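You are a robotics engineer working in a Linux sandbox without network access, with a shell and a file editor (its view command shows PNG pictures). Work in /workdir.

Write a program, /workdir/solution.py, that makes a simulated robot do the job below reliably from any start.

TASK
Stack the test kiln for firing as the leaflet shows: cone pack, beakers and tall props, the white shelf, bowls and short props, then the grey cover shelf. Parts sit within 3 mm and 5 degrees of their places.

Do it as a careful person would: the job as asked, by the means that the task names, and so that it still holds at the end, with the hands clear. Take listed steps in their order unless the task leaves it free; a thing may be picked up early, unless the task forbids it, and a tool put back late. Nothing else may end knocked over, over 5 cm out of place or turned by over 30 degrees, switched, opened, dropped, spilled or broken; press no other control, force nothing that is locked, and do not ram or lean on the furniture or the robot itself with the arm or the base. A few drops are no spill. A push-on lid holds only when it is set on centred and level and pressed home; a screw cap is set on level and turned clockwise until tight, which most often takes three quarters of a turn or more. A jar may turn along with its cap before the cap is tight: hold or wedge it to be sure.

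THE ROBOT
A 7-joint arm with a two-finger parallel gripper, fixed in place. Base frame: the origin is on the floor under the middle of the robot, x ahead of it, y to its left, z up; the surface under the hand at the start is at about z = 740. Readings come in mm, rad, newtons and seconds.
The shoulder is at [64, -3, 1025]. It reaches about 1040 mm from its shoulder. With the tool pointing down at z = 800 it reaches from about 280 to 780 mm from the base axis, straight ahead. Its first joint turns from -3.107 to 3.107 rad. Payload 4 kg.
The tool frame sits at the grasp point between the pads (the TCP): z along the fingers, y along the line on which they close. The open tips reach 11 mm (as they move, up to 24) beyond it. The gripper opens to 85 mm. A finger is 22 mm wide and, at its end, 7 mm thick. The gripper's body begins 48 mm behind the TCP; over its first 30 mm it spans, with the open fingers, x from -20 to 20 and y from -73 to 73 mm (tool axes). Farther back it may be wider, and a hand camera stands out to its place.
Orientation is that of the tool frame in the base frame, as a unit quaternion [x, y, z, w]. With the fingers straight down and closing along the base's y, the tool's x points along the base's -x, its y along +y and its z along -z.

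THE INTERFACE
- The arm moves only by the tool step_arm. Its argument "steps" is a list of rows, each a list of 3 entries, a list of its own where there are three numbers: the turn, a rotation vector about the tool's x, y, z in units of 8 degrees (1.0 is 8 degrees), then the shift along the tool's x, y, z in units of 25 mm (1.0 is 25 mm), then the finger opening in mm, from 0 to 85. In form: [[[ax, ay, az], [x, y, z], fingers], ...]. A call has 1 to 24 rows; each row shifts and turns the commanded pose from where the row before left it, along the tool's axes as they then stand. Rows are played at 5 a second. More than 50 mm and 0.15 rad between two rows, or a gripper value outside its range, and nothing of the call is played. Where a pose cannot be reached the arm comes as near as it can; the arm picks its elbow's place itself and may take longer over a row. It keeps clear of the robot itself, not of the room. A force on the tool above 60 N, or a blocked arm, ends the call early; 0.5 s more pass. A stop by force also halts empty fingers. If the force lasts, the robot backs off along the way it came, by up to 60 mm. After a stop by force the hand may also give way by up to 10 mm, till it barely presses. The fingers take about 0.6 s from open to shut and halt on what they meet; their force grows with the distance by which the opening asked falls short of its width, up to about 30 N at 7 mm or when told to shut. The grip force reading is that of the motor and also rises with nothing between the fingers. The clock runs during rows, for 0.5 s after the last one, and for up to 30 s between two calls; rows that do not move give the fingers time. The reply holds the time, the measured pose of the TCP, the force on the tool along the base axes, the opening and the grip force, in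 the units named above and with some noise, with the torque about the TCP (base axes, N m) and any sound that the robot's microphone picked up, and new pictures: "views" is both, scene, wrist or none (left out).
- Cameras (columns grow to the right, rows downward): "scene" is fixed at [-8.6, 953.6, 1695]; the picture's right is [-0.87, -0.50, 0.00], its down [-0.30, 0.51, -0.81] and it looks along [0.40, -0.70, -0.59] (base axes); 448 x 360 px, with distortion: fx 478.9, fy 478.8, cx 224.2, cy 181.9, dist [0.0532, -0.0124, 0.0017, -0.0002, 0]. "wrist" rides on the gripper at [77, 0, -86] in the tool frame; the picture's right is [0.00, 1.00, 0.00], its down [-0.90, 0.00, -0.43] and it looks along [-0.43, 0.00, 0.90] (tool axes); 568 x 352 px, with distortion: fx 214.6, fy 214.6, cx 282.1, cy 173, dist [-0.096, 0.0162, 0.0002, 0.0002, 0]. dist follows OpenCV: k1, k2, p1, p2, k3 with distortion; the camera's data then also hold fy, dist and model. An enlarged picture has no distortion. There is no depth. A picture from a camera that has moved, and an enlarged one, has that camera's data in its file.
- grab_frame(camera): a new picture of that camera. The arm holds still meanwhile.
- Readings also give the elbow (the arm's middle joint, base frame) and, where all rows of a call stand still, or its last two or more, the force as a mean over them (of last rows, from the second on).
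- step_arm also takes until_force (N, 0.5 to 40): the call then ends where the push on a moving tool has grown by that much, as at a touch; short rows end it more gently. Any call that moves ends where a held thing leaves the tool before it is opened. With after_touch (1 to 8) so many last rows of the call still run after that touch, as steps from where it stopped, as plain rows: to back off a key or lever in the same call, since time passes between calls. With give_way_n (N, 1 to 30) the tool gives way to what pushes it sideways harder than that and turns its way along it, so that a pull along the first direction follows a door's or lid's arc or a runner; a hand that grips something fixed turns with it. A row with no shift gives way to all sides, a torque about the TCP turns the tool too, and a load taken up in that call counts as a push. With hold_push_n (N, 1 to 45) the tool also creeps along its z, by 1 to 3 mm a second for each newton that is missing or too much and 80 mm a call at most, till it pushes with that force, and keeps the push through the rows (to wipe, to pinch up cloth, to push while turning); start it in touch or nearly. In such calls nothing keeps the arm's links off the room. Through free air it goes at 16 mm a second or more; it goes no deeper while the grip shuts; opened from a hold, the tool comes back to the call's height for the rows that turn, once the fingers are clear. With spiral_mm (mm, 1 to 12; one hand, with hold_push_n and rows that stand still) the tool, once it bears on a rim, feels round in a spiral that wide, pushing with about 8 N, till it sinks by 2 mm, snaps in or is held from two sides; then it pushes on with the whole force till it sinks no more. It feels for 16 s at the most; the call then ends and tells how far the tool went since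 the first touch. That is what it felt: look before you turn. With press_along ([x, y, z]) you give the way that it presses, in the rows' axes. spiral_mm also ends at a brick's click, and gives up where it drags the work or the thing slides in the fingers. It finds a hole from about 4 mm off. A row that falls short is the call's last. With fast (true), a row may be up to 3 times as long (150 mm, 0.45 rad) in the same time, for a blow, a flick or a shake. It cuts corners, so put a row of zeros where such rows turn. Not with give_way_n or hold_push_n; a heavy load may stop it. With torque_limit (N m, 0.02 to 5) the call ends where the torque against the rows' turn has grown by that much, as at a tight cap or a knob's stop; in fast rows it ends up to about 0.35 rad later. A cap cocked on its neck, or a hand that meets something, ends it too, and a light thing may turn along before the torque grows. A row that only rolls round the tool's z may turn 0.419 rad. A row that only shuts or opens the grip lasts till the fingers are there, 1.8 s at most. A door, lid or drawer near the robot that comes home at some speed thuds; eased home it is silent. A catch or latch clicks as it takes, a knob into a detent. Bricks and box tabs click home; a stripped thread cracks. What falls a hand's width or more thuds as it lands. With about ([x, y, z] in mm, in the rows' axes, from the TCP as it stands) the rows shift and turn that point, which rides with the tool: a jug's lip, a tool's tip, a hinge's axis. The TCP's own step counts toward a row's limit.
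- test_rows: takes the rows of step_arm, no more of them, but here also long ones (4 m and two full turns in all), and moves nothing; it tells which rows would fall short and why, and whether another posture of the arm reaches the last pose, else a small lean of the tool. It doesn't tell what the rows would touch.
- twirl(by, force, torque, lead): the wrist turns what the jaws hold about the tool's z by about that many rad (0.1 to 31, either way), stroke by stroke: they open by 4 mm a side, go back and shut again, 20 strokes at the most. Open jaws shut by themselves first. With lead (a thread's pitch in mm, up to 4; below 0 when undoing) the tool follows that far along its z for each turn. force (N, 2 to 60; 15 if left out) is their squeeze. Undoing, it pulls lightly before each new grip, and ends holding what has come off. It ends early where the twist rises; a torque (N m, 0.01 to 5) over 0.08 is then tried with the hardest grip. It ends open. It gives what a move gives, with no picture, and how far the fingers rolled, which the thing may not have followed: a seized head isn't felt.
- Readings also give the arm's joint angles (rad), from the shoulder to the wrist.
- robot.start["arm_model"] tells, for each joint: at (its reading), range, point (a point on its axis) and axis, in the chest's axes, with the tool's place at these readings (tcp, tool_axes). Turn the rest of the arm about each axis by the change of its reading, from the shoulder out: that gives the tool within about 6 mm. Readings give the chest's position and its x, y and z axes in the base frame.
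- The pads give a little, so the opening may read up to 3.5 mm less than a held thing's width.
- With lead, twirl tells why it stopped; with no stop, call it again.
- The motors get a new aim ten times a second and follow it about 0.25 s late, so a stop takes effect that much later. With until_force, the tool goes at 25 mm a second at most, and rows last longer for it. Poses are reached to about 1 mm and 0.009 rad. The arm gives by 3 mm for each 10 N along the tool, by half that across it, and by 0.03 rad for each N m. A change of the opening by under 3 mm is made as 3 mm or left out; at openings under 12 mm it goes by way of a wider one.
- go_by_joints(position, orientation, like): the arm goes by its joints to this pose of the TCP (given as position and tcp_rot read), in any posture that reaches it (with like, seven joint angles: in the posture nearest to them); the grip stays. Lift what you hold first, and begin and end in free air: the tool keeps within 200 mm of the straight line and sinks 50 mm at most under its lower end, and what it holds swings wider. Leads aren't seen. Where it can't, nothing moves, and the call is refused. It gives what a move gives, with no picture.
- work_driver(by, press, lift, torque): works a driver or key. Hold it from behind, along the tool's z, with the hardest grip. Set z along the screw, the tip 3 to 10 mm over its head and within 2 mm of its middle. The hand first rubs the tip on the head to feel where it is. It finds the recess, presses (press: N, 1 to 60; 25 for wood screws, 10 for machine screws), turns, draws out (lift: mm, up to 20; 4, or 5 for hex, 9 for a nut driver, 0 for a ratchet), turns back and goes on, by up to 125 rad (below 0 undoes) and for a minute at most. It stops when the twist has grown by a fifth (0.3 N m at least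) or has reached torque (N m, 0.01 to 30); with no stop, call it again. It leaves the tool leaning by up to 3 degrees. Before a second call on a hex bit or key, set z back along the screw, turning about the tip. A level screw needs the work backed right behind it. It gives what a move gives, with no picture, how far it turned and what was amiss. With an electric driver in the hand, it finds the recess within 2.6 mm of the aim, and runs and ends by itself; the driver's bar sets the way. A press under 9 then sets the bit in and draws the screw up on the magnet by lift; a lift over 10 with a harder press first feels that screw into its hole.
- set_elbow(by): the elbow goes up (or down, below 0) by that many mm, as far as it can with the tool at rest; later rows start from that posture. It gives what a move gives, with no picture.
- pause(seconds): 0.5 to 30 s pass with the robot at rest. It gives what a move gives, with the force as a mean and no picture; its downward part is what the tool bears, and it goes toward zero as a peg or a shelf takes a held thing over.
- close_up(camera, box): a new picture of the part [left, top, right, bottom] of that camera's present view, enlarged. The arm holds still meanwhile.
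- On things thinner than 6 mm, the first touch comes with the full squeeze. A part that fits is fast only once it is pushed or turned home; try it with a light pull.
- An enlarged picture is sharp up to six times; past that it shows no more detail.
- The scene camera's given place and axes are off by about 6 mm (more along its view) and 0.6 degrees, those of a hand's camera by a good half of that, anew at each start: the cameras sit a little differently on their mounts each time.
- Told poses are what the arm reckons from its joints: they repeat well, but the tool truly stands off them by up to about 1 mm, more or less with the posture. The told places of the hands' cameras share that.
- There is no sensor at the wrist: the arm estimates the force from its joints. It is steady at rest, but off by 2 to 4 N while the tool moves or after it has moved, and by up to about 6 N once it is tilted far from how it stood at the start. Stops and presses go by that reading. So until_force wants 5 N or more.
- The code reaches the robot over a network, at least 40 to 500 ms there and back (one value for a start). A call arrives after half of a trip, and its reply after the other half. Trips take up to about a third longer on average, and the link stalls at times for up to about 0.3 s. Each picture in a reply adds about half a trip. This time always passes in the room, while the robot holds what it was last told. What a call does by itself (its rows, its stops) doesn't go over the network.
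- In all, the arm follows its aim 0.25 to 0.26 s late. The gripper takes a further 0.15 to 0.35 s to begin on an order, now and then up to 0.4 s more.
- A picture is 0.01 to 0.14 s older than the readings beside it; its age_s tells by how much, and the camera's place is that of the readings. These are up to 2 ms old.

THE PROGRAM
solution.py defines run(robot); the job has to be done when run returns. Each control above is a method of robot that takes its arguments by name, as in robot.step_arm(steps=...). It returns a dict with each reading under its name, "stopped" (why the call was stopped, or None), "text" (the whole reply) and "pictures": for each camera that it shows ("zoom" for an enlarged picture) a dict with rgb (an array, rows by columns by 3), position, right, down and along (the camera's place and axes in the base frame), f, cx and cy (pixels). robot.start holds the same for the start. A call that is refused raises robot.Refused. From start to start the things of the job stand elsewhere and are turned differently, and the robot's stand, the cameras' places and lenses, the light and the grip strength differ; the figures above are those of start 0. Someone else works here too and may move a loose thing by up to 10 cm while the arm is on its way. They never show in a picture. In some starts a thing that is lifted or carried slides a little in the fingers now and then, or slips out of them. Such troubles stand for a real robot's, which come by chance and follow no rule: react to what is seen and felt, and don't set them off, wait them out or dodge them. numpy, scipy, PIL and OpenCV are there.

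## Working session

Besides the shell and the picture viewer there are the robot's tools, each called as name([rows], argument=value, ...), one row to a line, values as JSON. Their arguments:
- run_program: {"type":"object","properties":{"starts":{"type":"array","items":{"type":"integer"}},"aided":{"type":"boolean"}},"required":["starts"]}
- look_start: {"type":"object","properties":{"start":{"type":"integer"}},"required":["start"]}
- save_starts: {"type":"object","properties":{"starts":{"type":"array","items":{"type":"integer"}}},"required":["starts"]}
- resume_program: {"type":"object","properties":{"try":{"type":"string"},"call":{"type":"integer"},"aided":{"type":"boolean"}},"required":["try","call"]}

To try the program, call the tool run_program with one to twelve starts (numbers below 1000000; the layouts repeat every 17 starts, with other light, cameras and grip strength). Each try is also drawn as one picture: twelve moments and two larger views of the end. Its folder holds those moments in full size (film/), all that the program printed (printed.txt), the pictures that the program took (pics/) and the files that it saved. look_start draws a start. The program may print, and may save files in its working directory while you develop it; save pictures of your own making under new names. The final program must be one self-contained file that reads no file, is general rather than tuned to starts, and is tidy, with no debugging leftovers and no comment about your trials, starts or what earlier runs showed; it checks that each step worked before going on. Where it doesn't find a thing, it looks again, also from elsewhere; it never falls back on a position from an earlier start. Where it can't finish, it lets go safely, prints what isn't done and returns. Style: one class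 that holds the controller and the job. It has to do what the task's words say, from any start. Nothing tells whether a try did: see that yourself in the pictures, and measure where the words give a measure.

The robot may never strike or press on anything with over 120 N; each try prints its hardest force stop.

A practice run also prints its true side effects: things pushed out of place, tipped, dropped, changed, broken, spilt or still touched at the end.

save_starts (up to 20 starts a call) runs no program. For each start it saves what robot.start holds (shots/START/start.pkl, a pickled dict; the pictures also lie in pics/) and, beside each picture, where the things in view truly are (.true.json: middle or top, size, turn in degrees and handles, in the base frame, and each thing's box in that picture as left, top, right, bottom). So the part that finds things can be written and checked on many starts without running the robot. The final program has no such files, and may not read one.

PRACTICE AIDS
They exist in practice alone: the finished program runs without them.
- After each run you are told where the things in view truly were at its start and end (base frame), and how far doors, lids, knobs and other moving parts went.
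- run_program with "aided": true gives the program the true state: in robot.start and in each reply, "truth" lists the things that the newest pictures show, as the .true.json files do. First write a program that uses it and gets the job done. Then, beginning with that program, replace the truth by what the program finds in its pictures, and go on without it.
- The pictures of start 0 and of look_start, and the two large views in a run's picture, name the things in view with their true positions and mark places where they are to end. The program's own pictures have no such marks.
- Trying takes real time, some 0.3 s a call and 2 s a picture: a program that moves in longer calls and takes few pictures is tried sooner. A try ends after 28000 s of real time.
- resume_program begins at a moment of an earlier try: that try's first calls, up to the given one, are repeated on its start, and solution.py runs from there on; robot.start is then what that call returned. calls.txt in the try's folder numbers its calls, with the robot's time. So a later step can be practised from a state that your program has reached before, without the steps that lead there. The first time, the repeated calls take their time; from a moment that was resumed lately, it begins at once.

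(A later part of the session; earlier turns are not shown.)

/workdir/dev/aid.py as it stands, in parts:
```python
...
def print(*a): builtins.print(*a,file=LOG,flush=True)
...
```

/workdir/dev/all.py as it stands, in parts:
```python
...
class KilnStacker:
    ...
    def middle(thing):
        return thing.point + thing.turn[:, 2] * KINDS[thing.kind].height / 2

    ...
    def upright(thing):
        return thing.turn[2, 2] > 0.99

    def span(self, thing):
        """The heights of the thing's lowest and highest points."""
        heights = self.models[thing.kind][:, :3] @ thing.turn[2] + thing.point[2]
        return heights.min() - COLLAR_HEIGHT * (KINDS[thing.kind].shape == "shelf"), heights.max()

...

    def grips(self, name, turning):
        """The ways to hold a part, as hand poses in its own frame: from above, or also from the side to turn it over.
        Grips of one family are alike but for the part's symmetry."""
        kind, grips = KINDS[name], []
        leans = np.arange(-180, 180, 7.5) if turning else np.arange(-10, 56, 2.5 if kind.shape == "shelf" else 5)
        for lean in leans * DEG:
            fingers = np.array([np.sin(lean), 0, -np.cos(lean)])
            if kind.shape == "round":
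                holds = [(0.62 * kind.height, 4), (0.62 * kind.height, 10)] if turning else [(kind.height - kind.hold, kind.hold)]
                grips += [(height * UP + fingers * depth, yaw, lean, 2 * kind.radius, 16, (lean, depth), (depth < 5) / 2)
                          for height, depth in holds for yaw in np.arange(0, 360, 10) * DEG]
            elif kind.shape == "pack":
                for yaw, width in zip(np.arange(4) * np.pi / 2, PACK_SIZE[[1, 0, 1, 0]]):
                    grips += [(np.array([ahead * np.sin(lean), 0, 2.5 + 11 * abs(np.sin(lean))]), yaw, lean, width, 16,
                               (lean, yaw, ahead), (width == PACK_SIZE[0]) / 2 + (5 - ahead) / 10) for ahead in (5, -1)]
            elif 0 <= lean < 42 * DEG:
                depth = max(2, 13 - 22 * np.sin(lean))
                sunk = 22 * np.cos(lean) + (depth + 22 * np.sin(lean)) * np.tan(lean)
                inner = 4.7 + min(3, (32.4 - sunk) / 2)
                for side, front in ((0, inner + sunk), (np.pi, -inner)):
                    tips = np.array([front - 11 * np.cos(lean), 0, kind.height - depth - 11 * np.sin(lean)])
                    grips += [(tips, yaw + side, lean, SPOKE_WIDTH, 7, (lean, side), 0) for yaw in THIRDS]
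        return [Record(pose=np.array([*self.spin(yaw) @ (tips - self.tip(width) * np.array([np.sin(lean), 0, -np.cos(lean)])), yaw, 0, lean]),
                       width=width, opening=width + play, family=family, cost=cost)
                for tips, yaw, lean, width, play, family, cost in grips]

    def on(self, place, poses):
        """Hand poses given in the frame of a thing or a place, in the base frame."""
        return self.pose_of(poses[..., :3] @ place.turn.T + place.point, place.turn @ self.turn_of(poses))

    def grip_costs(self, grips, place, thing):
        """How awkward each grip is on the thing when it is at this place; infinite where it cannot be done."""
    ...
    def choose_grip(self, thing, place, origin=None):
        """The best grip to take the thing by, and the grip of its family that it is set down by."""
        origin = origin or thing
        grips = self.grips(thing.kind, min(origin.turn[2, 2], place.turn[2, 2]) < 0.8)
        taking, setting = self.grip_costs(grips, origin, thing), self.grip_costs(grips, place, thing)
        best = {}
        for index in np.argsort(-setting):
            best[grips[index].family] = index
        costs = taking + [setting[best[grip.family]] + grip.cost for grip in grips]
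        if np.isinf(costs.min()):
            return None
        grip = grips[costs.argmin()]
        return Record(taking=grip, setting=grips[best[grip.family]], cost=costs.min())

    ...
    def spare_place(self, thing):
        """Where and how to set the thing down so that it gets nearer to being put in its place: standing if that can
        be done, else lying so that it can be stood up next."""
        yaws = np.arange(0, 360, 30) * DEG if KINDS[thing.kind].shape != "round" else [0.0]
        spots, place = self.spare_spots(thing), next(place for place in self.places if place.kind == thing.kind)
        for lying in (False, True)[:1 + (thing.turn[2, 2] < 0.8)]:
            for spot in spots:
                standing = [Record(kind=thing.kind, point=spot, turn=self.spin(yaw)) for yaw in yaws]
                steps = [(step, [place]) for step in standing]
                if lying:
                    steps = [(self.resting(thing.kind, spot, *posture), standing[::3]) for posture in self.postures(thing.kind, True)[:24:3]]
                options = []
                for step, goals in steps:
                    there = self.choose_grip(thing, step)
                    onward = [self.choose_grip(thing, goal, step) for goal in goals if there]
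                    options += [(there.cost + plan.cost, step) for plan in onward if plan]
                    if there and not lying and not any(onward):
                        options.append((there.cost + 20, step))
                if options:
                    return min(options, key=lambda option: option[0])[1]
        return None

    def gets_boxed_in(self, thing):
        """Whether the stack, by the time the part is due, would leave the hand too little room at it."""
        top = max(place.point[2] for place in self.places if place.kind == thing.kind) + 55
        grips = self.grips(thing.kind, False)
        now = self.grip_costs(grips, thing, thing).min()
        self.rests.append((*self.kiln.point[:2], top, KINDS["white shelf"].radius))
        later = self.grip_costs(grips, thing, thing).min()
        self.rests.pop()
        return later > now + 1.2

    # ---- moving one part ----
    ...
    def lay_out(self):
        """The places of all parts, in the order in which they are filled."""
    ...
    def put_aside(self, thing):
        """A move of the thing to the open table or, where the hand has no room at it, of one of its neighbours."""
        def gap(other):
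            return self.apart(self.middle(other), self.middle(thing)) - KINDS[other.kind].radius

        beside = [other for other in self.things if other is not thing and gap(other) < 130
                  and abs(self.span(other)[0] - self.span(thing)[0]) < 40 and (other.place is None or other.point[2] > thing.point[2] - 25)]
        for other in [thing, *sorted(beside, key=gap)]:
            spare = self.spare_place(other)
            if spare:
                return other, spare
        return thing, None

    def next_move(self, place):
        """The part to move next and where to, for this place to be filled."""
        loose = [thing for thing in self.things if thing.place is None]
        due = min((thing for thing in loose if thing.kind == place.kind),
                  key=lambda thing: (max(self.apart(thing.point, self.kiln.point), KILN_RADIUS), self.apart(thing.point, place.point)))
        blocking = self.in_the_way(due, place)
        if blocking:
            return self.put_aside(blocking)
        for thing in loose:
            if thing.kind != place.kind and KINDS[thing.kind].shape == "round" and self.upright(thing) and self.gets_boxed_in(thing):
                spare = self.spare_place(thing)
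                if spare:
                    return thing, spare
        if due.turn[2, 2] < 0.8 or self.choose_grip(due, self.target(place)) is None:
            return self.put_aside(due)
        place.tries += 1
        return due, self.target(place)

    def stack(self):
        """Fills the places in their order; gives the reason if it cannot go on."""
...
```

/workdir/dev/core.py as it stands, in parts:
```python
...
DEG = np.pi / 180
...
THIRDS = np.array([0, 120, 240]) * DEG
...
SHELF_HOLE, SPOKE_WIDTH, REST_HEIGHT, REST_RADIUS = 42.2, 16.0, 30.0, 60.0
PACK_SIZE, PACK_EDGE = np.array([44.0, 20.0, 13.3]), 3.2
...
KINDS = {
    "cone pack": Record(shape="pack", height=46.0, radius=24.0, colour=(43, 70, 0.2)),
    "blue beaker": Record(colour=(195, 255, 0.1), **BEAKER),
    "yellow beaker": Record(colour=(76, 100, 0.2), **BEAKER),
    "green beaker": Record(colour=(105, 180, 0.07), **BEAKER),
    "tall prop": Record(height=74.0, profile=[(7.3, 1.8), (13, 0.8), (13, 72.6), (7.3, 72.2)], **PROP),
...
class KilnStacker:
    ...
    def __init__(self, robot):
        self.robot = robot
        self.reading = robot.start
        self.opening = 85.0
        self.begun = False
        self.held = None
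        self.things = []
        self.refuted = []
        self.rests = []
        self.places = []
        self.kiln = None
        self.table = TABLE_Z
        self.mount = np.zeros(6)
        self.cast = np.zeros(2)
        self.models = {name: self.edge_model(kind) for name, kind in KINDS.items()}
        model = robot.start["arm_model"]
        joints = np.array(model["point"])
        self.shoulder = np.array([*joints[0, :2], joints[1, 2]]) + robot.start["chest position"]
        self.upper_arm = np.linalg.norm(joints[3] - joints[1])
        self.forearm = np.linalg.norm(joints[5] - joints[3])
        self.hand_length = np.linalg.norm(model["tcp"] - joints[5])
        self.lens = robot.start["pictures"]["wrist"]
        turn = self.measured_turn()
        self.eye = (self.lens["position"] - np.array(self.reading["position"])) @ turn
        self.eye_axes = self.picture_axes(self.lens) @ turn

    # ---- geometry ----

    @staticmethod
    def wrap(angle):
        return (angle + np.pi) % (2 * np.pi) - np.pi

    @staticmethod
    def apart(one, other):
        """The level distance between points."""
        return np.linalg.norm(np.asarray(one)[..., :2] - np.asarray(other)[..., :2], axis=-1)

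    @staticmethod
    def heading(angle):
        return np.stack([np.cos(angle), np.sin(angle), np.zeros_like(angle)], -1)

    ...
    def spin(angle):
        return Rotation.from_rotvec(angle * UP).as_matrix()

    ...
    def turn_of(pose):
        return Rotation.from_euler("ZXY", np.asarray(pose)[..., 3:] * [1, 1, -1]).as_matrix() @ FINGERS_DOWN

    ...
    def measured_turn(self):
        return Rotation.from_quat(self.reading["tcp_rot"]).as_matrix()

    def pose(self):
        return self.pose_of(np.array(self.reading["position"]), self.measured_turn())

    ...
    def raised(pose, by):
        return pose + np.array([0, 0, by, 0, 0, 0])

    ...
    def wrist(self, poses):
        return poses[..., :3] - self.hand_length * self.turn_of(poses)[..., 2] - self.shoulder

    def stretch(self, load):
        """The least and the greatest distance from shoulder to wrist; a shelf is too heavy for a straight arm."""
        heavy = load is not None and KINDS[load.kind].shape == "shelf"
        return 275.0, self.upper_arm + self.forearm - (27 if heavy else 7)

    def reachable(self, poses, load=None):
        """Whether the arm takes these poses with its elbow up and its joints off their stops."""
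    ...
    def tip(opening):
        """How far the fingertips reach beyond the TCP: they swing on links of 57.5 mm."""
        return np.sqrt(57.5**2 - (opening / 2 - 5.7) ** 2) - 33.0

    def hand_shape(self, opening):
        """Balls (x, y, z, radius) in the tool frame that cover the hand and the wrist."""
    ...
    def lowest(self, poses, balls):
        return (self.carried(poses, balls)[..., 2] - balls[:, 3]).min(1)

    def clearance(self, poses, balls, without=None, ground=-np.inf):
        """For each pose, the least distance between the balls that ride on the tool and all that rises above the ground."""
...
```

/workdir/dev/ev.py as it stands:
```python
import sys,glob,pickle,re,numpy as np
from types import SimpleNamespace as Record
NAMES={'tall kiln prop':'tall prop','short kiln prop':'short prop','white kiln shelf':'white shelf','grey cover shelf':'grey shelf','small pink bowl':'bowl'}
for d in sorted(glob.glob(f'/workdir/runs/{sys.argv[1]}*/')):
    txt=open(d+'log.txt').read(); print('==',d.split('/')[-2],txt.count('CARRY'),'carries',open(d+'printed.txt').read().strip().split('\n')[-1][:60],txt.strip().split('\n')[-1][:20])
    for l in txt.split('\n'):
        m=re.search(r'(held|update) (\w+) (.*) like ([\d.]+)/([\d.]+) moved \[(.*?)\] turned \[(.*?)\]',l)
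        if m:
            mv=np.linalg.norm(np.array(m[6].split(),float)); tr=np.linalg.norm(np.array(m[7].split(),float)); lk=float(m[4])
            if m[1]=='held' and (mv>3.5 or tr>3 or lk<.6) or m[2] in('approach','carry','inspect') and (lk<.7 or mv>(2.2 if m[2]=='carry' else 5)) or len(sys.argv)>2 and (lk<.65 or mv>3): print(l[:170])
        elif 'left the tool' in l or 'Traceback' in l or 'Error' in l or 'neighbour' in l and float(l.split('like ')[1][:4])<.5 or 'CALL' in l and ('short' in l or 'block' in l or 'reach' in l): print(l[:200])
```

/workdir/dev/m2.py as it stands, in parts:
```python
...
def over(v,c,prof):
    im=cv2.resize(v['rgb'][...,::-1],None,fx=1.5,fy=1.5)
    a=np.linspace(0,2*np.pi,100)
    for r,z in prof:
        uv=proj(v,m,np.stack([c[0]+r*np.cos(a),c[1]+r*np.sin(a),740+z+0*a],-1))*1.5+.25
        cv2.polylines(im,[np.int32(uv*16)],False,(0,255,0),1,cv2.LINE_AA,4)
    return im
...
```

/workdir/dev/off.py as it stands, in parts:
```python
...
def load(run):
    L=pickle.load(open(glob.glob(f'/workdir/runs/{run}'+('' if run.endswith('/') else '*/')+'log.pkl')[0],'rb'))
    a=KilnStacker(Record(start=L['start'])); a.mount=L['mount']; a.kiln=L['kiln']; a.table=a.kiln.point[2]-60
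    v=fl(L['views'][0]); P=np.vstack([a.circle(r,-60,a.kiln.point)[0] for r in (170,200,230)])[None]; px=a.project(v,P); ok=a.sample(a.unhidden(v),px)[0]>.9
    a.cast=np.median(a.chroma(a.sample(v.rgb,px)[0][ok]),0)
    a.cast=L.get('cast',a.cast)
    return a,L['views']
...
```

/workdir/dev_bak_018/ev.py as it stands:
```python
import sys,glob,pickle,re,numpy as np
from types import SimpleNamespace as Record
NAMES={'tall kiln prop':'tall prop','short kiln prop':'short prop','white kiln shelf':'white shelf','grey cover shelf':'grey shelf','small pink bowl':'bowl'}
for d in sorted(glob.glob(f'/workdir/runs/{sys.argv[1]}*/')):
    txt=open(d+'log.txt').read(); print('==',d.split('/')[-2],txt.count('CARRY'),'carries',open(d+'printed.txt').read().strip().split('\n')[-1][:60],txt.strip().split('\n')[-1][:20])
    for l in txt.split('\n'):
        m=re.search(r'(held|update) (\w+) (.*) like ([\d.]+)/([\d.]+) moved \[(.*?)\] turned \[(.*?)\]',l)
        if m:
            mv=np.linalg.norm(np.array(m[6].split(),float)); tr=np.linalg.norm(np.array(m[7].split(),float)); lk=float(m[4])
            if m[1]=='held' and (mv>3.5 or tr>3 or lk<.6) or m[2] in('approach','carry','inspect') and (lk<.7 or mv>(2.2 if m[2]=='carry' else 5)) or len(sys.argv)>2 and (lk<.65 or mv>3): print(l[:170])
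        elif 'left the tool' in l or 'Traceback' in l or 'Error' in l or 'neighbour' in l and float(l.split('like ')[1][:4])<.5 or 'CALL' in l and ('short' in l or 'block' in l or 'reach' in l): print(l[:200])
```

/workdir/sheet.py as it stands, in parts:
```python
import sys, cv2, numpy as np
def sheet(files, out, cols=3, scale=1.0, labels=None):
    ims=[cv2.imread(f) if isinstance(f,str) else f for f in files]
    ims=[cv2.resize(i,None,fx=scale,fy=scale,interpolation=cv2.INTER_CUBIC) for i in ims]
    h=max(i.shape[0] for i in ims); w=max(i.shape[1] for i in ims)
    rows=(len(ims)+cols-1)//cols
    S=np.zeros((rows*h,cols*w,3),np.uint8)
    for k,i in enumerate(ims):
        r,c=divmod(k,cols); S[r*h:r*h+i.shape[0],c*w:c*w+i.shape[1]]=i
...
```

View /workdir/runs/023_start80/film.png

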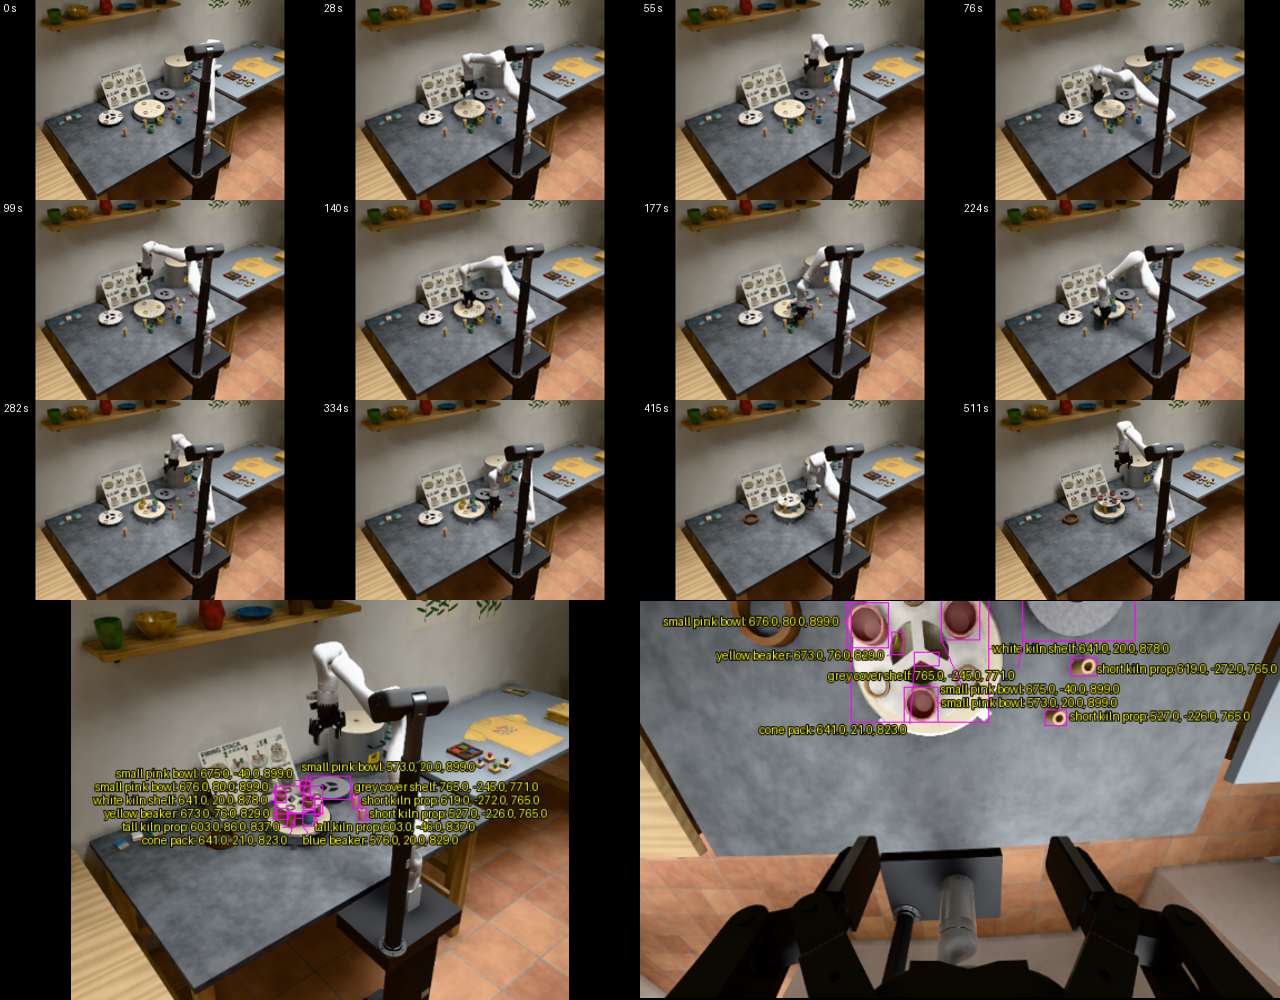

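```bash
cd /workdir; cat > dev/h1.py <<'E'
exec(open('/workdir/dev/off.py').read())
a,V=load('023_start80/')
a.lay_out()
for n in (60,160,284):
    v=[v for v in V if v.n<=n][-1]
    a.things=[Record(kind=t.kind,point=t.point,turn=t.turn,place=None,doubted=False,inspected=True) for t in v.things]; a.rests=list(v.rests)
    t=[t for t in a.things if t.kind=='short prop' and not a.upright(t)][0]
    g=a.grips(t.kind,True); c=a.grip_costs(g,t,t)
    print(n,t.point,t.turn[:,2],np.isfinite(c).sum(),c.min())
    t0=time.time(); s=a.spare_place(t); print(s,time.time()-t0)
E
python3 dev/h1.py; python3 dev/ev.py 023 | tail -30; python3 dev/fe.py 023 | tail -30; grep -h "POSTURE\|sweep" runs/023_*/log.txt | head -30
```

```text
60 [802.92  36.76 753.08] [-0.38  0.92  0.  ] 0 inf
None 3.249011993408203
160 [803.13  37.88 751.46] [-0.38  0.92  0.03] 0 inf
None 3.243776559829712
284 [803.13  37.88 751.46] [-0.38  0.92  0.03] 0 inf
None 3.2523224353790283
== 023_start67 15 carries The kiln is stacked. real 435 cpu 20 kiln
== 023_start79 17 carries The kiln is stacked. real 542 cpu 30 kiln
  114 neighbour green beaker [ 671.5 -235.2  799.5] like 0.34/0.71 | fit-true [25.5 16.8 -0.5] tilt 0 yaw -140.0
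== 023_start80 15 carries Not finished: the hand finds no way to take the short prop.  real 477 cpu 43 kiln
   CALL 42 step_arm 80.3 stopped in row 7: the held thing left the tool; the commanded pose is now the measured one [] [760.3, 144.2, 876.7] [0.19, 1.101, -0.051, 0.569, 0.052, 1.384, -0.058] 0.0 [-1.
  140 neighbour green beaker [674.  -34.6 800.1] like 0.18/1.00 | fit-true [34.   3.4  0.1] tilt 0 yaw -28.0
== 023_start81 17 carries The kiln is stacked. real 486 cpu 28 kiln
== 023_start82 17 carries The kiln is stacked. real 496 cpu 25 kiln
  114 neighbour yellow beaker [674.   73.2 800.5] like 0.19/1.00 | fit-true [ 20.  -26.8   0.5] tilt 0 yaw 127.0
== 023_start83 17 carries The kiln is stacked. real 542 cpu 37 kiln
  93 update approach green beaker like 0.00/1.0 moved [0. 0. 0.] turned [0. 0. 0.] | fit-true [-80.6   5.3  -0.3] tilt 0 yaw -44.0
  192 held measure_held white shelf like 0.82/0.0 moved [-0.7 -0.2 -3.2] turned [ 0.  -3.5  0.2] | fit-true [-2.2 -0.2 -1.2] tilt 3 yaw -90.0
== 023_start84 16 carries The kiln is stacked. real 486 cpu 21 kiln
  85 update approach green beaker like 0.00/1.0 moved [0. 0. 0.] turned [0. 0. 0.] | fit-true [ 17.7 -47.8   0.6] tilt 0 yaw 0.0
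== 023_start85 17 carries The kiln is stacked. real 495 cpu 23 kiln
  98 update approach green beaker like 0.00/1.0 moved [0.4 0.4 0. ] turned [0. 0. 0.] | fit-true [-25.2 -71.8  -0.5] tilt 0 yaw 58.0
== 023_start86 15 carries The kiln is stacked. real 473 cpu 30 kiln
== 023_start87 15 carries The kiln is stacked. real 449 cpu 29 kiln
== 023_start88 17 carries The kiln is stacked. real 442 cpu 23 kiln
== 023_start89 15 carries The kiln is stacked. real 478 cpu 28 kiln
023_start67 ky 120 kiln [-1.1 -0.3  0.1] mount [0.8 0.3 0.5] err [1.  1.  1.1 1.1 1.  0.2 1.  1.  0.9 2.1 0.8 0.  1.6 0.8 1. ] ang 1.0
023_start79 ky -180 kiln [-0.8  0.8 -0.5] mount [ 0.6 -2.7  4.1] err [0.  1.  1.2 0.4 1.  0.2 1.3 1.  0.9 1.2 0.9 1.  1.3 2.  2. ] ang 0.0
023_start80 ky 20 kiln [1.7 0.4 0.1] mount [-3.5  0.4  1.7] err [1.4 0.  1.2 0.4 1.  1.  1.  1.  1.8 1.6 0.9 nan nan nan nan] ang 0.0
023_start81 ky 120 kiln [0.8 1.9 0.6] mount [-2.3 -2.4 -7.3] err [0.  0.  0.6 0.4 1.4 1.  1.  1.  0.8 1.6 0.8 1.4 0.2 2.  1. ] ang 1.0
023_start82 ky 20 kiln [ 1.1 -2.4  0.5] mount [-2.  -3.7  3.6] err [1.  1.4 0.6 1.7 1.  0.2 1.  1.  0.8 0.6 0.9 1.4 1.3 1.2 1.4] ang 1.0
023_start83 ky -180 kiln [-1.2  0.1 -0.3] mount [-1.4  2.7 -1.2] err [0.  1.  1.1 1.1 1.  1.  1.  1.  0.9 1.6 0.8 1.  2.  1.  2. ] ang 0.0
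023_start84 ky 120 kiln [0.3 1.7 0.6] mount [ 1.7 -2.3  0.9] err [1.  1.  0.6 0.4 1.4 0.2 0.2 1.  0.9 1.2 2.2 2.  0.2 1.3 1. ] ang 1.0
023_start85 ky -80 kiln [ 0.5 -0.8 -0.5] mount [-0.1  1.7  4.5] err [0.  1.4 0.4 0.6 1.  1.3 0.2 1.  1.7 0.6 0.8 1.4 1.  1.3 2. ] ang 1.0
023_start86 ky 70 kiln [0.4 1.6 0.4] mount [ 1.2 -1.   2.8] err [1.  0.  0.6 1.1 1.  0.2 0.2 0.  0.9 0.4 0.8 2.  1.  0.2 1. ] ang 0.0
023_start87 ky 120 kiln [-1.6  1.3  0.2] mount [ 2.  -3.8  4.9] err [1.  0.  0.6 0.4 1.  1.2 1.3 0.  0.7 1.2 1.4 1.4 1.  1.3 2.2] ang 0.0
023_start88 ky -180 kiln [ 0.5  1.  -0.5] mount [-1.2 -0.4 -1.6] err [0.  1.  1.2 1.1 1.  1.  0.2 1.  1.7 1.9 0.7 1.4 1.  0.2 2. ] ang 0.0
023_start89 ky -80 kiln [0.2 0.9 0.3] mount [-2.7  0.6 -3.1] err [1.  0.  1.2 1.2 1.  0.8 1.  1.  0.8 1.6 0.8 0.  1.3 1.  1.4] ang 0.0
('cone pack', 0, 0) [0.4 0.1 0.  0. ] [0.5 0.5 0.  0.6]
('blue beaker', -64, 0) [0.5 0.2 0.  0. ] [0.5 0.4 0.  0. ]
('yellow beaker', 32, 55.4) [0.3 0.3 0.  0. ] [0.6 0.4 0.  0. ]
('green beaker', 32, -55.4) [0.5 0.3 0.  0. ] [0.5 0.5 0.  0. ]
('tall prop', 76, 0) [0.8 0.2 0.  0. ] [0.4 0.6 0.  0. ]
('tall prop', -38, 65.8) [0.4 0.1 0.  0. ] [0.5 0.5 0.  0. ]
('tall prop', -38, -65.8) [ 0.7 -0.   0.   0. ] [0.5 0.4 0.  0. ]
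('white shelf', 0, 0) [ 0.7  0.   0.  -0.1] [0.5 0.4 0.  0.3]
('bowl', 34.3, 59.4) [0.9 0.2 0.  0. ] [0.6 0.5 0.  0. ]
('bowl', -68.6, 0) [0.9 0.3 0.  0. ] [0.6 0.7 0.  0. ]
('bowl', 34.3, -59.4) [0.6 0.2 0.  0. ] [0.5 0.7 0.  0. ]
('short prop', 76, 0) [0.6 0.3 0.  0. ] [0.5 1.1 0.  0. ]
('short prop', -38, 65.8) [0.7 0.  0.  0. ] [0.7 0.6 0.  0. ]
('short prop', -38, -65.8) [0.8 0.1 0.  0. ] [0.7 0.6 0.  0. ]
('grey shelf', 0, 0) [1.4 0.  0.  0.1] [0.6 0.6 0.  0.5]
{'name': 'tall kiln prop', 'centre': [716.0, -81.0, 837.0], 'size': [26.0, 25.0, 74.0], 'yaw': -84.0, 'tilt': 0, 'foot_top_z': [800.0, 874.0]}
  16 sweep None lean cut 9 at [24 28] from [632.8 110.5 943.6] [107.   -0.1   8.3] to [562. 106. 884.] [11.9  0.  38. ]
  18 sweep None lean cut 9 at [ 1 12] from [561.4 106.1 884.3] [11.7 -0.2 38.1] to [ 474.3 -180.1 1027.5] [ 0.  0. 14.]
  42 sweep cone pack lean cut 30 at [ 9 20] from [ 688.5 -360.   786.5] [-109.2   -0.2   49.9] to [638.9 100.3 856.8] [90. -0. 50.]
   POSTURE 278 go_by_joints [-0.054, 0.372, 0.199, 0.967, -0.079, 1.806, 0.059]
  16 sweep None lean cut 9 at [24 28] from [ 627.  -189.5  943.3] [77.7  0.1  7.7] to [ 564.1 -158.6  884.4] [-17.5   0.   38. ]
  18 sweep None lean cut 9 at [1 7] from [ 564.5 -157.4  885.2] [-17.8   0.3  37.9] to [ 474.6 -478.6 1027.2] [ 0.  0. 14.]
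   POSTURE 315 go_by_joints [-0.4, 0.372, 0.187, 0.969, -0.073, 1.805, 0.058]
  16 sweep None lean cut 9 at [24 28] from [638.6   8.7 944.3] [96.7  0.1  8.2] to [570.5  14.3 885.9] [ 1.6  0.  38. ]
  18 sweep None lean cut 9 at [ 1 10] from [570.4  13.9 885.6] [ 1.4 -0.4 38.1] to [ 479.5 -279.4 1028.4] [ 0.  0. 14.]
   POSTURE 286 go_by_joints [0.0, 0.368, 0.119, 0.97, -0.044, 1.799, 0.038]
  16 sweep None lean cut 9 at [24 28] from [632.  116.8 943.9] [106.9   0.2   8. ] to [563.8 109.7 885.6] [12.3  0.  38. ]
  18 sweep None lean cut 9 at [ 1 11] from [563.7 109.6 885.9] [12.5  0.3 38.1] to [ 479.  -178.2 1028.8] [ 0.  0. 14.]
   POSTURE 299 go_by_joints [-0.093, 0.374, 0.122, 0.96, -0.049, 1.81, 0.04]
  16 sweep None lean cut 9 at [24 28] from [635.5  -0.2 943.6] [95.6  0.2  8.2] to [566.1   6.1 885.3] [ 0.8  0.  38. ]
  18 sweep None lean cut 12 at [ 1 10] from [566.    6.6 885.5] [ 0.8 -0.2 38.2] to [ 478.  -283.2 1028.5] [ 0.  0. 14.]
   POSTURE 315 go_by_joints [-0.314, 0.372, 0.045, 0.962, -0.012, 1.805, 0.012]
  16 sweep None lean cut 9 at [24 28] from [ 635.6 -189.9  943.4] [77.7  0.   7.7] to [ 571.3 -159.6  884. ] [-17.3   0.   38. ]
  18 sweep None lean cut 9 at [1 7] from [ 571.6 -158.9  884.2] [-17.1   0.3  38.1] to [ 474.  -480.3 1027.3] [ 0.  0. 14.]
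   POSTURE 308 go_by_joints [-0.4, 0.374, 0.185, 0.969, -0.072, 1.805, 0.059]
  16 sweep None lean cut 9 at [24 28] from [635.2 114.6 944.2] [107.    0.1   8.1] to [566.5 110.8 884.7] [12.2  0.  38. ]
  18 sweep None lean cut 9 at [ 1 11] from [566.6 110.9 884.7] [12.5 -0.  37.9] to [ 476.5 -177.1 1028.4] [ 0.  0. 14.]
  42 sweep cone pack lean cut 30 at [ 9 20] from [ 690.1 -357.9  786.7] [-109.1   -0.    50.3] to [640.3 102.3 857.2] [90. -0. 50.]
   POSTURE 288 go_by_joints [-0.072, 0.372, 0.154, 0.963, -0.054, 1.808, 0.045]
  17 sweep None lean cut 9 at [24 28] from [634.7 -88.  943.8] [87.3  0.4  8.1] to [566.4 -71.3 885.2] [-7.9  0.  38. ]
  19 sweep None lean cut 9 at [1 8] from [566.6 -71.5 885.4] [-7.9  0.  38. ] to [ 477.2 -381.4 1027.5] [ 0.  0. 14.]
   POSTURE 299 go_by_joints [-0.4, 0.374, 0.182, 0.965, -0.066, 1.806, 0.051]
  16 sweep None lean cut 9 at [24 28] from [630.2  59.9 943.6] [101.5  -0.3   7.8] to [562.2  60.9 884.7] [ 6.8  0.  38. ]
  18 sweep None lean cut 9 at [ 1 11] from [562.   61.2 884.7] [ 7.1  0.2 37.9] to [ 477.  -227.3 1028. ] [ 0.  0. 14.]
  41 sweep cone pack lean cut 12 at [ 5 14] from [ 487.5 -264.4  789.3] [18.9 -0.1 25. ] to [640.4  79.8 859.6] [-90.   0.  25.]
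   POSTURE 272 go_by_joints [-0.154, 0.372, 0.171, 0.965, -0.068, 1.808, 0.056]
```

```bash
cd /workdir; cat dev/drop.py; cat dev/build.sh; cp -r dev dev_bak_023; cat dev/ev.py; cat runs/023_start80/calls.txt | sed -n 36,46p | cut -c1-200
```

```text
class Dropper(Dev):
    def __init__(s,robot):
        Dev.__init__(s,robot); s.rng=np.random.default_rng(int(robot.start['pictures']['wrist']['rgb'].sum())+SEED); s.count=0
        s.when=set(s.rng.choice(DROP_AMONG,DROPS,replace=False).tolist()); log('DROPS at',s.when); s.armed=False
    def carry(s,thing,place):
        s.armed=s.count in s.when; s.count+=1
        Dev.carry(s,thing,place)
    def play(s,poses,**o):
        if s.armed and s.held and len(poses)>9 and not o:
            s.armed=False; k=int(s.rng.integers(2,min(len(poses)-3,20))); point,turn=np.array(s.reading['position']),s.measured_turn(); rows=[]
            for i,pose in enumerate(poses[:k+3]):
                goal=s.turn_of(pose); rows.append([(Rotation.from_matrix(turn.T@goal).as_rotvec()/(8*DEG)).tolist(),(turn.T@(pose[:3]-point)/25).tolist(),0.0 if i<k else min(85,s.held.width+12)]); point,turn=pose[:3],goal
            s.reading=s.robot.step_arm(steps=rows); s.reading=s.robot.pause(seconds=0.5); log('   DROPPED',s.held.thing.kind,s.reading['position'])
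            s.fingers(0.0); return False
        return Dev.play(s,poses,**o)
Dev0=Dev
def run(robot):
    a=Dropper(Spy(robot)); t=time.time()
    try: a.run()
    except Exception: log(traceback.format_exc()); raise
    finally:
        pickle.dump(dict(trace=a.robot.trace,views=a.views,mount=a.mount,kiln=a.kiln,cast=a.cast,start={k:v for k,v in robot.start.items()}),open('log.pkl','wb')); log('real',round(time.time()-t),'cpu',round(time.process_time()),'kiln',a.kiln and a.kiln.point)
#!/bin/bash
cd /workdir
python3 - <<'P'
s=open('dev/core.py').read().replace("    #SEE\n",open('dev/see.py').read())
import os
if os.path.exists('dev/job.py'): s+=open('dev/job.py').read()
open('dev/all.py','w').write(s)
P
import sys,glob,pickle,re,numpy as np
from types import SimpleNamespace as Record
NAMES={'tall kiln prop':'tall prop','short kiln prop':'short prop','white kiln shelf':'white shelf','grey cover shelf':'grey shelf','small pink bowl':'bowl'}
for d in sorted(glob.glob(f'/workdir/runs/{sys.argv[1]}*/')):
    txt=open(d+'log.txt').read(); print('==',d.split('/')[-2],txt.count('CARRY'),'carries',open(d+'printed.txt').read().strip().split('\n')[-1][:60],txt.strip().split('\n')[-1][:20])
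    for l in txt.split('\n'):
        m=re.search(r'(held|update) (\w+) (.*) like ([\d.]+)/([\d.]+) moved \[(.*?)\] turned \[(.*?)\]',l)
        if m:
            mv=np.linalg.norm(np.array(m[6].split(),float)); tr=np.linalg.norm(np.array(m[7].split(),float)); lk=float(m[4])
            if m[1]=='held' and (mv>3.5 or tr>3 or lk<.6) or m[2] in('approach','carry','inspect') and (lk<.7 or mv>(2.2 if m[2]=='carry' else 5)) or len(sys.argv)>2 and (lk<.65 or mv>3): print(l[:170])
        elif 'left the tool' in l or 'Traceback' in l or 'Error' in l or 'neighbour' in l and float(l.split('like ')[1][:4])<.5 or 'CALL' in l and ('short' in l or 'block' in l or 'reach' in l): print(l[:200])
36 71.5 s step_arm
37 71.7 s close_up
38 72.0 s close_up
39 74.8 s step_arm
40 76.4 s step_arm
41 78.3 s step_arm
42 80.3 s step_arm
43 82.2 s step_arm
44 84.2 s step_arm
45 88.1 s step_arm
46 88.2 s close_up
```

```bash
cd /workdir; python3 - <<'E'
import re
p='dev/job.py'; s=open(p).read()
a=s.index('    def grips(self, name, turning):'); b=s.index('    def on(self, place, poses):')
s=s[:a]+'''    def ways_to_hold(self, name, turning):
        """The grips on a part, as hand poses in its own frame: from above, or from all sides for turning it over.
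        Grips of one family are alike but for the part's symmetry."""
        kind, grips = KINDS[name], []
        all_round = np.arange(0, 360, 10) * DEG

        def add(tips, yaws, roll, lean, width, family, cost=0.0, play=16):
            tcp = tips - self.tip(width) * self.turn_of([0, 0, 0, 0, roll, lean])[:, 2]
            grips.extend(Record(pose=np.array([*self.spin(yaw) @ tcp, yaw, roll, lean]), width=width,
                                opening=min(width + play, 85), family=(roll, lean, *family), cost=cost) for yaw in yaws)

        leans = np.arange(-180, 180, 7.5) if turning else np.arange(-10, 56, 2.5 if kind.shape == "shelf" else 5)
        for lean in leans * DEG:
            sine, cosine = np.sin(lean), np.cos(lean)
            if kind.shape == "round":
                holds = [(0.62 * kind.height, 4), (0.62 * kind.height, 10)]
                for z, depth in holds if turning else [(kind.height - kind.hold, kind.hold)]:
                    tips = np.array([depth * sine, 0, z - depth * cosine])
                    add(tips, all_round, 0, lean, 2 * kind.radius, [depth], cost=(depth < 5) / 2)
            elif kind.shape == "pack":
                for yaw, width in zip(np.arange(4) * np.pi / 2, PACK_SIZE[[1, 0, 1, 0]]):
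                    for ahead in (5, -1):
                        tips = np.array([ahead * sine, 0, 2.5 + 11 * abs(sine)])
                        add(tips, [yaw], 0, lean, width, [yaw, ahead], cost=(width == PACK_SIZE[0]) / 2 + (5 - ahead) / 10)
            elif 0 <= lean < 42 * DEG:
                depth = max(2, 13 - 22 * sine)
                sunk = 22 * cosine + (depth + 22 * sine) * np.tan(lean)
                inner = 4.7 + min(3, (32.4 - sunk) / 2)
                for side, front in ((0, inner + sunk), (np.pi, -inner)):
                    tips = np.array([front - 11 * cosine, 0, kind.height - depth - 11 * sine])
                    add(tips, THIRDS + side, 0, lean, SPOKE_WIDTH, [side], play=7)
        if turning and kind.shape == "round":
            for side in (-1, 1):
                tips = np.array([0, 7 * side, kind.height / 2])
                add(tips, all_round, side * np.pi / 2, 0, kind.height, [], cost=4)
        return grips

'''+s[b:]
s=s.replace("grips = self.grips(thing.kind, min(origin.turn[2, 2], place.turn[2, 2]) < 0.8)","grips = self.grips[thing.kind, self.fallen(origin) or self.fallen(place)]")
s=s.replace("grips = self.grips(thing.kind, False)","grips = self.grips[thing.kind, False]")
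s=s.replace('''    def span(self, thing):''','''    @staticmethod
    def fallen(thing):
        return bool(thing.turn[2, 2] < 0.8)

    def span(self, thing):''')
s=s.replace("for lying in (False, True)[:1 + (thing.turn[2, 2] < 0.8)]:","for lying in (False, True) if self.fallen(thing) else (False,):")
s=s.replace("        return later > now + 1.2\n","""        return later >= now + 1.2

    def graspable(self, thing, gone):
        \"\"\"Whether the hand would have room at the thing if these others were gone.\"\"\"
        known = self.things
        self.things = [other for other in known if not any(other is one for one in gone)]
        costs = self.grip_costs(self.grips[thing.kind, self.fallen(thing)], thing, thing)
        self.things = known
        return np.isfinite(costs).any()
""")
s=s.replace('''                turn = self.measured_turn()
                point = turn.T @ (thing.point - self.reading["position"])
                self.held = Record(thing=thing, width=self.reading["width"], turn=self.turn_of(grip.pose).T, point=point)
                self.held.point[1] = 0.0
''','''                turn = self.turn_of(grip.pose).T
                point = (thing.point - self.reading["position"]) @ self.measured_turn()
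                point[1] = -turn[1] @ grip.pose[:3]
                self.held = Record(thing=thing, width=self.reading["width"], turn=turn, point=point)
''')
s=s.replace('''        """A move of the thing to the open table or, where the hand has no room at it, of one of its neighbours."""''','''        """A move of the thing to the open table or, where the hand has no room at it, of one of its neighbours
        or of the top of the stack."""''')
s=s.replace('''        for other in [thing, *sorted(beside, key=gap)]:
''','''        placed = [other for other in self.things if other.place and other is not thing]
        if not self.graspable(thing, beside):
            top = max(placed, key=lambda other: self.span(other)[1], default=None)
            beside = [top] if self.graspable(thing, beside + placed) else []
        for other in [thing, *sorted(beside, key=gap)]:
''')
s=s.replace('''            if thing.kind != place.kind and KINDS[thing.kind].shape == "round" and self.upright(thing) and self.gets_boxed_in(thing):
                spare = self.spare_place(thing)
                if spare:
                    return thing, spare
        if due.turn[2, 2] < 0.8 or''','''            if thing is not due and KINDS[thing.kind].shape == "round" and (self.fallen(thing) or self.gets_boxed_in(thing)):
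                other, spare = self.put_aside(thing)
                if spare:
                    return other, spare
        if self.fallen(due) or''')
open(p,'w').write(s)
p='dev/core.py'; s=open(p).read()
s=s.replace('''        model = robot.start["arm_model"]
''','''        self.grips = {(name, turning): self.ways_to_hold(name, turning) for name in KINDS for turning in (False, True)}
        model = robot.start["arm_model"]
''')
open(p,'w').write(s)
E
dev/build.sh; sed -i 's/g=a.grips(t.kind,True)/g=a.grips[t.kind,True]/' dev/h1.py; cat >> dev/h1.py <<'E'
    t0=time.time(); o,s=a.put_aside(t); print(' aside',o.kind,o.point,s and s.point,time.time()-t0)
    if s:
        p=a.choose_grip(o,s); print(np.degrees(a.on(o,p.taking.pose)[3:]),a.on(o,p.taking.pose)[:3],p.taking.width,np.degrees(a.on(s,p.setting.pose)[3:]),p.cost)
E
sed -i 's/place=None,doubted/place=t.placed or None,doubted/' dev/h1.py; time python3 dev/h1.py
python3 - <<'E'
import sys,numpy as np
exec(open('/workdir/dev/off.py').read())
a,V=load('023_start80/')
G={}; exec(open('/workdir/dev_bak_023/all.py').read(),G); b=G['KilnStacker'](Record(start=a.robot.start))
for n in KINDS:
    for tu in (False,True):
        o=b.grips(n,tu); w=a.grips[n,tu]
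        A=np.array([[*g.pose,g.width,g.opening,g.cost] for g in o]); B=np.array([[*g.pose,g.width,g.opening,g.cost] for g in w])
        print(n,tu,len(o),len(w),abs(A-B[:len(A)]).max(),len({g.family for g in o}),len({g.family for g in w}))
E
```

```text
60 [802.92  36.76 753.08] [-0.38  0.92  0.  ] 0 inf
None 2.283709764480591
 aside short prop [802.92  36.76 753.08] None 2.3825855255126953
160 [803.13  37.88 751.46] [-0.38  0.92  0.03] 0 inf
None 2.2367448806762695
 aside tall prop [718.13  20.43 800.05] [558.47 232.44 740.05] 2.5105602741241455
[-10.  -0.   0.] [718.13  20.43 870.09] 26.0 [20. -0.  0.] 0.044200028956908756
284 [803.13  37.88 751.46] [-0.38  0.92  0.03] 0 inf
None 2.219158887863159
 aside bowl [574.49  20.73 883.05] [ 435.88 -136.81  740.05] 2.4213881492614746
[ 0. -0.  0.] [574.49  20.73 916.89] 46.0 [-20.  -0.   0.] 0.09127718762629249
cone pack False 112 112 7.105427357601002e-15 112 112
cone pack True 384 384 3.552713678800501e-15 384 384
blue beaker False 504 504 7.105427357601002e-15 14 14
blue beaker True 3456 3528 7.105427357601002e-15 96 98
yellow beaker False 504 504 7.105427357601002e-15 14 14
yellow beaker True 3456 3528 7.105427357601002e-15 96 98
green beaker False 504 504 7.105427357601002e-15 14 14
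green beaker True 3456 3528 7.105427357601002e-15 96 98
tall prop False 504 504 1.4210854715202004e-14 14 14
tall prop True 3456 3528 7.105427357601002e-15 96 98
white shelf False 102 102 3.552713678800501e-15 34 34
white shelf True 36 36 3.552713678800501e-15 12 12
bowl False 504 504 7.105427357601002e-15 14 14
bowl True 3456 3528 7.105427357601002e-15 96 98
short prop False 504 504 7.105427357601002e-15 14 14
short prop True 3456 3528 7.105427357601002e-15 96 98
grey shelf False 102 102 3.552713678800501e-15 34 34
grey shelf True 36 36 3.552713678800501e-15 12 12
real	0m15.597s
user	0m15.037s
sys	0m0.247s
```

```bash
cd /workdir; cat > dev/h2.py <<'E'
exec(open('/workdir/dev/off.py').read())
a,V=load('023_start80/')
a.lay_out()
for n in (60,160):
    v=[v for v in V if v.n<=n][-1]
    a.things=[Record(kind=t.kind,point=t.point,turn=t.turn,place=None,doubted=False,inspected=True) for t in v.things if not t.placed]; a.rests=list(v.rests)
    t=[t for t in a.things if t.kind=='short prop' and not a.upright(t)][0]
    g=a.grips[t.kind,True][-72:]
    P=a.on(t,np.array([x.pose for x in g]))
    ok=(abs(P[:,4])<.45)&(abs(P[:,5])<1.2)
    print(a.middle(t),a.span(t))
    for p,x in zip(P[ok],np.array(g)[ok]):
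        print(p[:3],np.degrees(p[3:]),a.reachable(p[None]),a.reachable(a.raised(p[None],60)),np.linalg.norm(a.wrist(p[None])).round(),a.stretch(None),(a.lowest(p[None],a.hand_shape(x.width))-a.span(t)[0]).round(1),a.clearance(p[None],a.hand_shape(x.opening),t,a.span(t)[0]))
E
python3 dev/h2.py
```

```text
[793.37  59.87 753.08] (np.float64(740.0543141229249), np.float64(766.1063141229249))
[782.03  55.18 760.16] [-157.53   -0.    -60.  ] [False] [False] 489.0 (275.0, np.float64(728.1512111506645)) [-27.8] [-87.77]
[783.34  55.72 762.18] [-157.53   -0.    -50.  ] [False] [False] 509.0 (275.0, np.float64(728.1512111506645)) [-3.5] [-63.46]
[784.95  56.39 763.93] [-157.53   -0.    -40.  ] [False] [False] 542.0 (275.0, np.float64(728.1512111506645)) [0.6] [-39.4]
[786.82  57.16 765.35] [-157.53   -0.    -30.  ] [ True] [ True] 584.0 (275.0, np.float64(728.1512111506645)) [1.5] [-16.34]
[788.89  58.01 766.39] [-157.53   -0.    -20.  ] [False] [False] 632.0 (275.0, np.float64(728.1512111506645)) [2.7] [-7.84]
[791.09  58.93 767.03] [-157.53   -0.    -10.  ] [False] [False] 684.0 (275.0, np.float64(728.1512111506645)) [4.2] [-1.45]
[793.37  59.87 767.24] [-157.53   -0.     -0.  ] [False] [False] 738.0 (275.0, np.float64(728.1512111506645)) [6.] [5.52]
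[795.64  60.81 767.03] [-157.53   -0.     10.  ] [False] [False] 791.0 (275.0, np.float64(728.1512111506645)) [4.2] [12.85]
[797.84  61.72 766.39] [-157.53   -0.     20.  ] [False] [False] 843.0 (275.0, np.float64(728.1512111506645)) [2.7] [13.14]
[799.91  62.57 765.35] [-157.53   -0.     30.  ] [False] [False] 891.0 (275.0, np.float64(728.1512111506645)) [1.5] [10.73]
[801.78  63.35 763.93] [-157.53   -0.     40.  ] [False] [False] 936.0 (275.0, np.float64(728.1512111506645)) [0.6] [-8.67]
[803.39  64.01 762.18] [-157.53   -0.     50.  ] [False] [False] 977.0 (275.0, np.float64(728.1512111506645)) [0.1] [-59.35]
[804.7   64.55 760.16] [-157.53   -0.     60.  ] [False] [False] 1012.0 (275.0, np.float64(728.1512111506645)) [-0.] [-109.68]
[782.03  55.18 760.16] [22.47  0.   60.  ] [False] [False] 489.0 (275.0, np.float64(728.1512111506645)) [-0.] [-53.46]
[783.34  55.72 762.18] [22.47  0.   50.  ] [False] [False] 509.0 (275.0, np.float64(728.1512111506645)) [0.1] [-33.5]
[784.95  56.39 763.93] [22.47  0.   40.  ] [False] [False] 542.0 (275.0, np.float64(728.1512111506645)) [0.6] [-18.13]
[786.82  57.16 765.35] [22.47  0.   30.  ] [ True] [ True] 584.0 (275.0, np.float64(728.1512111506645)) [1.5] [-13.45]
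[788.89  58.01 766.39] [22.47  0.   20.  ] [ True] [ True] 632.0 (275.0, np.float64(728.1512111506645)) [2.7] [-7.84]
[791.09  58.93 767.03] [22.47  0.   10.  ] [ True] [ True] 684.0 (275.0, np.float64(728.1512111506645)) [4.2] [-1.45]
[793.37  59.87 767.24] [22.47 -0.    0.  ] [False] [False] 738.0 (275.0, np.float64(728.1512111506645)) [6.] [5.52]
[795.64  60.81 767.03] [ 22.47   0.   -10.  ] [False] [False] 791.0 (275.0, np.float64(728.1512111506645)) [4.2] [12.85]
[797.84  61.72 766.39] [ 22.47   0.   -20.  ] [False] [False] 843.0 (275.0, np.float64(728.1512111506645)) [2.7] [-4.62]
[799.91  62.57 765.35] [ 22.47   0.   -30.  ] [False] [False] 891.0 (275.0, np.float64(728.1512111506645)) [1.5] [-25.26]
[801.78  63.35 763.93] [ 22.47   0.   -40.  ] [False] [False] 936.0 (275.0, np.float64(728.1512111506645)) [0.6] [-43.8]
[803.39  64.01 762.18] [ 22.47   0.   -50.  ] [False] [False] 977.0 (275.0, np.float64(728.1512111506645)) [-3.5] [-66.33]
[804.7   64.55 760.16] [ 22.47   0.   -60.  ] [False] [False] 1012.0 (275.0, np.float64(728.1512111506645)) [-27.8] [-109.68]
[793.51  60.95 752.16] (np.float64(738.5164785514024), np.float64(765.783718591304))
[781.54  55.79 757.71] [-157.37   -1.61  -66.94] [False] [False] 486.0 (275.0, np.float64(728.1512111506645)) [-43.8] [-105.31]
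[782.64  56.18 759.88] [-157.37   -1.61  -56.94] [False] [False] 497.0 (275.0, np.float64(728.1512111506645)) [-19.7] [-81.26]
[784.06  56.71 761.83] [-157.37   -1.61  -46.94] [False] [False] 521.0 (275.0, np.float64(728.1512111506645)) [-0.1] [-56.95]
[785.78  57.38 763.48] [-157.37   -1.61  -36.94] [False] [ True] 557.0 (275.0, np.float64(728.1512111506645)) [0.5] [-33.13]
[787.72  58.15 764.78] [-157.37   -1.61  -26.94] [ True] [ True] 602.0 (275.0, np.float64(728.1512111506645)) [1.5] [-11.4]
[789.85  59.01 765.7 ] [-157.37   -1.61  -16.94] [False] [False] 651.0 (275.0, np.float64(728.1512111506645)) [2.8] [-5.55]
[792.08  59.92 766.21] [-157.37   -1.61   -6.94] [False] [False] 704.0 (275.0, np.float64(728.1512111506645)) [4.5] [1.03]
[794.36  60.87 766.3 ] [-157.37   -1.61    3.06] [False] [False] 757.0 (275.0, np.float64(728.1512111506645)) [5.2] [8.13]
[796.61  61.82 765.95] [-157.37   -1.61   13.06] [False] [False] 810.0 (275.0, np.float64(728.1512111506645)) [3.4] [13.69]
[798.77  62.74 765.19] [-157.37   -1.61   23.06] [False] [False] 860.0 (275.0, np.float64(728.1512111506645)) [2.] [13.71]
[800.77  63.61 764.02] [-157.37   -1.61   33.06] [False] [False] 908.0 (275.0, np.float64(728.1512111506645)) [0.9] [3.91]
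[802.55  64.4  762.5 ] [-157.37   -1.61   43.06] [False] [False] 951.0 (275.0, np.float64(728.1512111506645)) [0.1] [-25.57]
[804.05  65.08 760.67] [-157.37   -1.61   53.06] [False] [False] 990.0 (275.0, np.float64(728.1512111506645)) [-0.3] [-77.3]
[805.23  65.64 758.57] [-157.37   -1.61   63.06] [False] [False] 1023.0 (275.0, np.float64(728.1512111506645)) [-0.2] [-126.12]
[781.54  55.79 757.71] [22.63  1.61 66.94] [False] [False] 486.0 (275.0, np.float64(728.1512111506645)) [-7.2] [-68.77]
[782.64  56.18 759.88] [22.63  1.61 56.94] [False] [False] 497.0 (275.0, np.float64(728.1512111506645)) [-0.3] [-48.52]
[784.06  56.71 761.83] [22.63  1.61 46.94] [False] [False] 521.0 (275.0, np.float64(728.1512111506645)) [-0.1] [-28.79]
[785.78  57.38 763.48] [22.63  1.61 36.94] [False] [ True] 557.0 (275.0, np.float64(728.1512111506645)) [0.5] [-17.21]
[787.72  58.15 764.78] [22.63  1.61 26.94] [ True] [ True] 602.0 (275.0, np.float64(728.1512111506645)) [1.5] [-11.4]
[789.85  59.01 765.7 ] [22.63  1.61 16.94] [ True] [ True] 651.0 (275.0, np.float64(728.1512111506645)) [2.8] [-5.55]
[792.08  59.92 766.21] [22.63  1.61  6.94] [ True] [ True] 704.0 (275.0, np.float64(728.1512111506645)) [4.5] [1.03]
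[794.36  60.87 766.3 ] [22.63  1.61 -3.06] [False] [False] 757.0 (275.0, np.float64(728.1512111506645)) [5.2] [8.13]
[796.61  61.82 765.95] [ 22.63   1.61 -13.06] [False] [False] 810.0 (275.0, np.float64(728.1512111506645)) [3.4] [9.22]
[798.77  62.74 765.19] [ 22.63   1.61 -23.06] [False] [False] 860.0 (275.0, np.float64(728.1512111506645)) [2.] [-12.3]
[800.77  63.61 764.02] [ 22.63   1.61 -33.06] [False] [False] 908.0 (275.0, np.float64(728.1512111506645)) [0.9] [-32.15]
[802.55  64.4  762.5 ] [ 22.63   1.61 -43.06] [False] [False] 951.0 (275.0, np.float64(728.1512111506645)) [0.1] [-50.45]
[804.05  65.08 760.67] [ 22.63   1.61 -53.06] [False] [False] 990.0 (275.0, np.float64(728.1512111506645)) [-10.3] [-77.3]
[805.23  65.64 758.57] [ 22.63   1.61 -63.06] [False] [False] 1023.0 (275.0, np.float64(728.1512111506645)) [-34.5] [-126.12]
```

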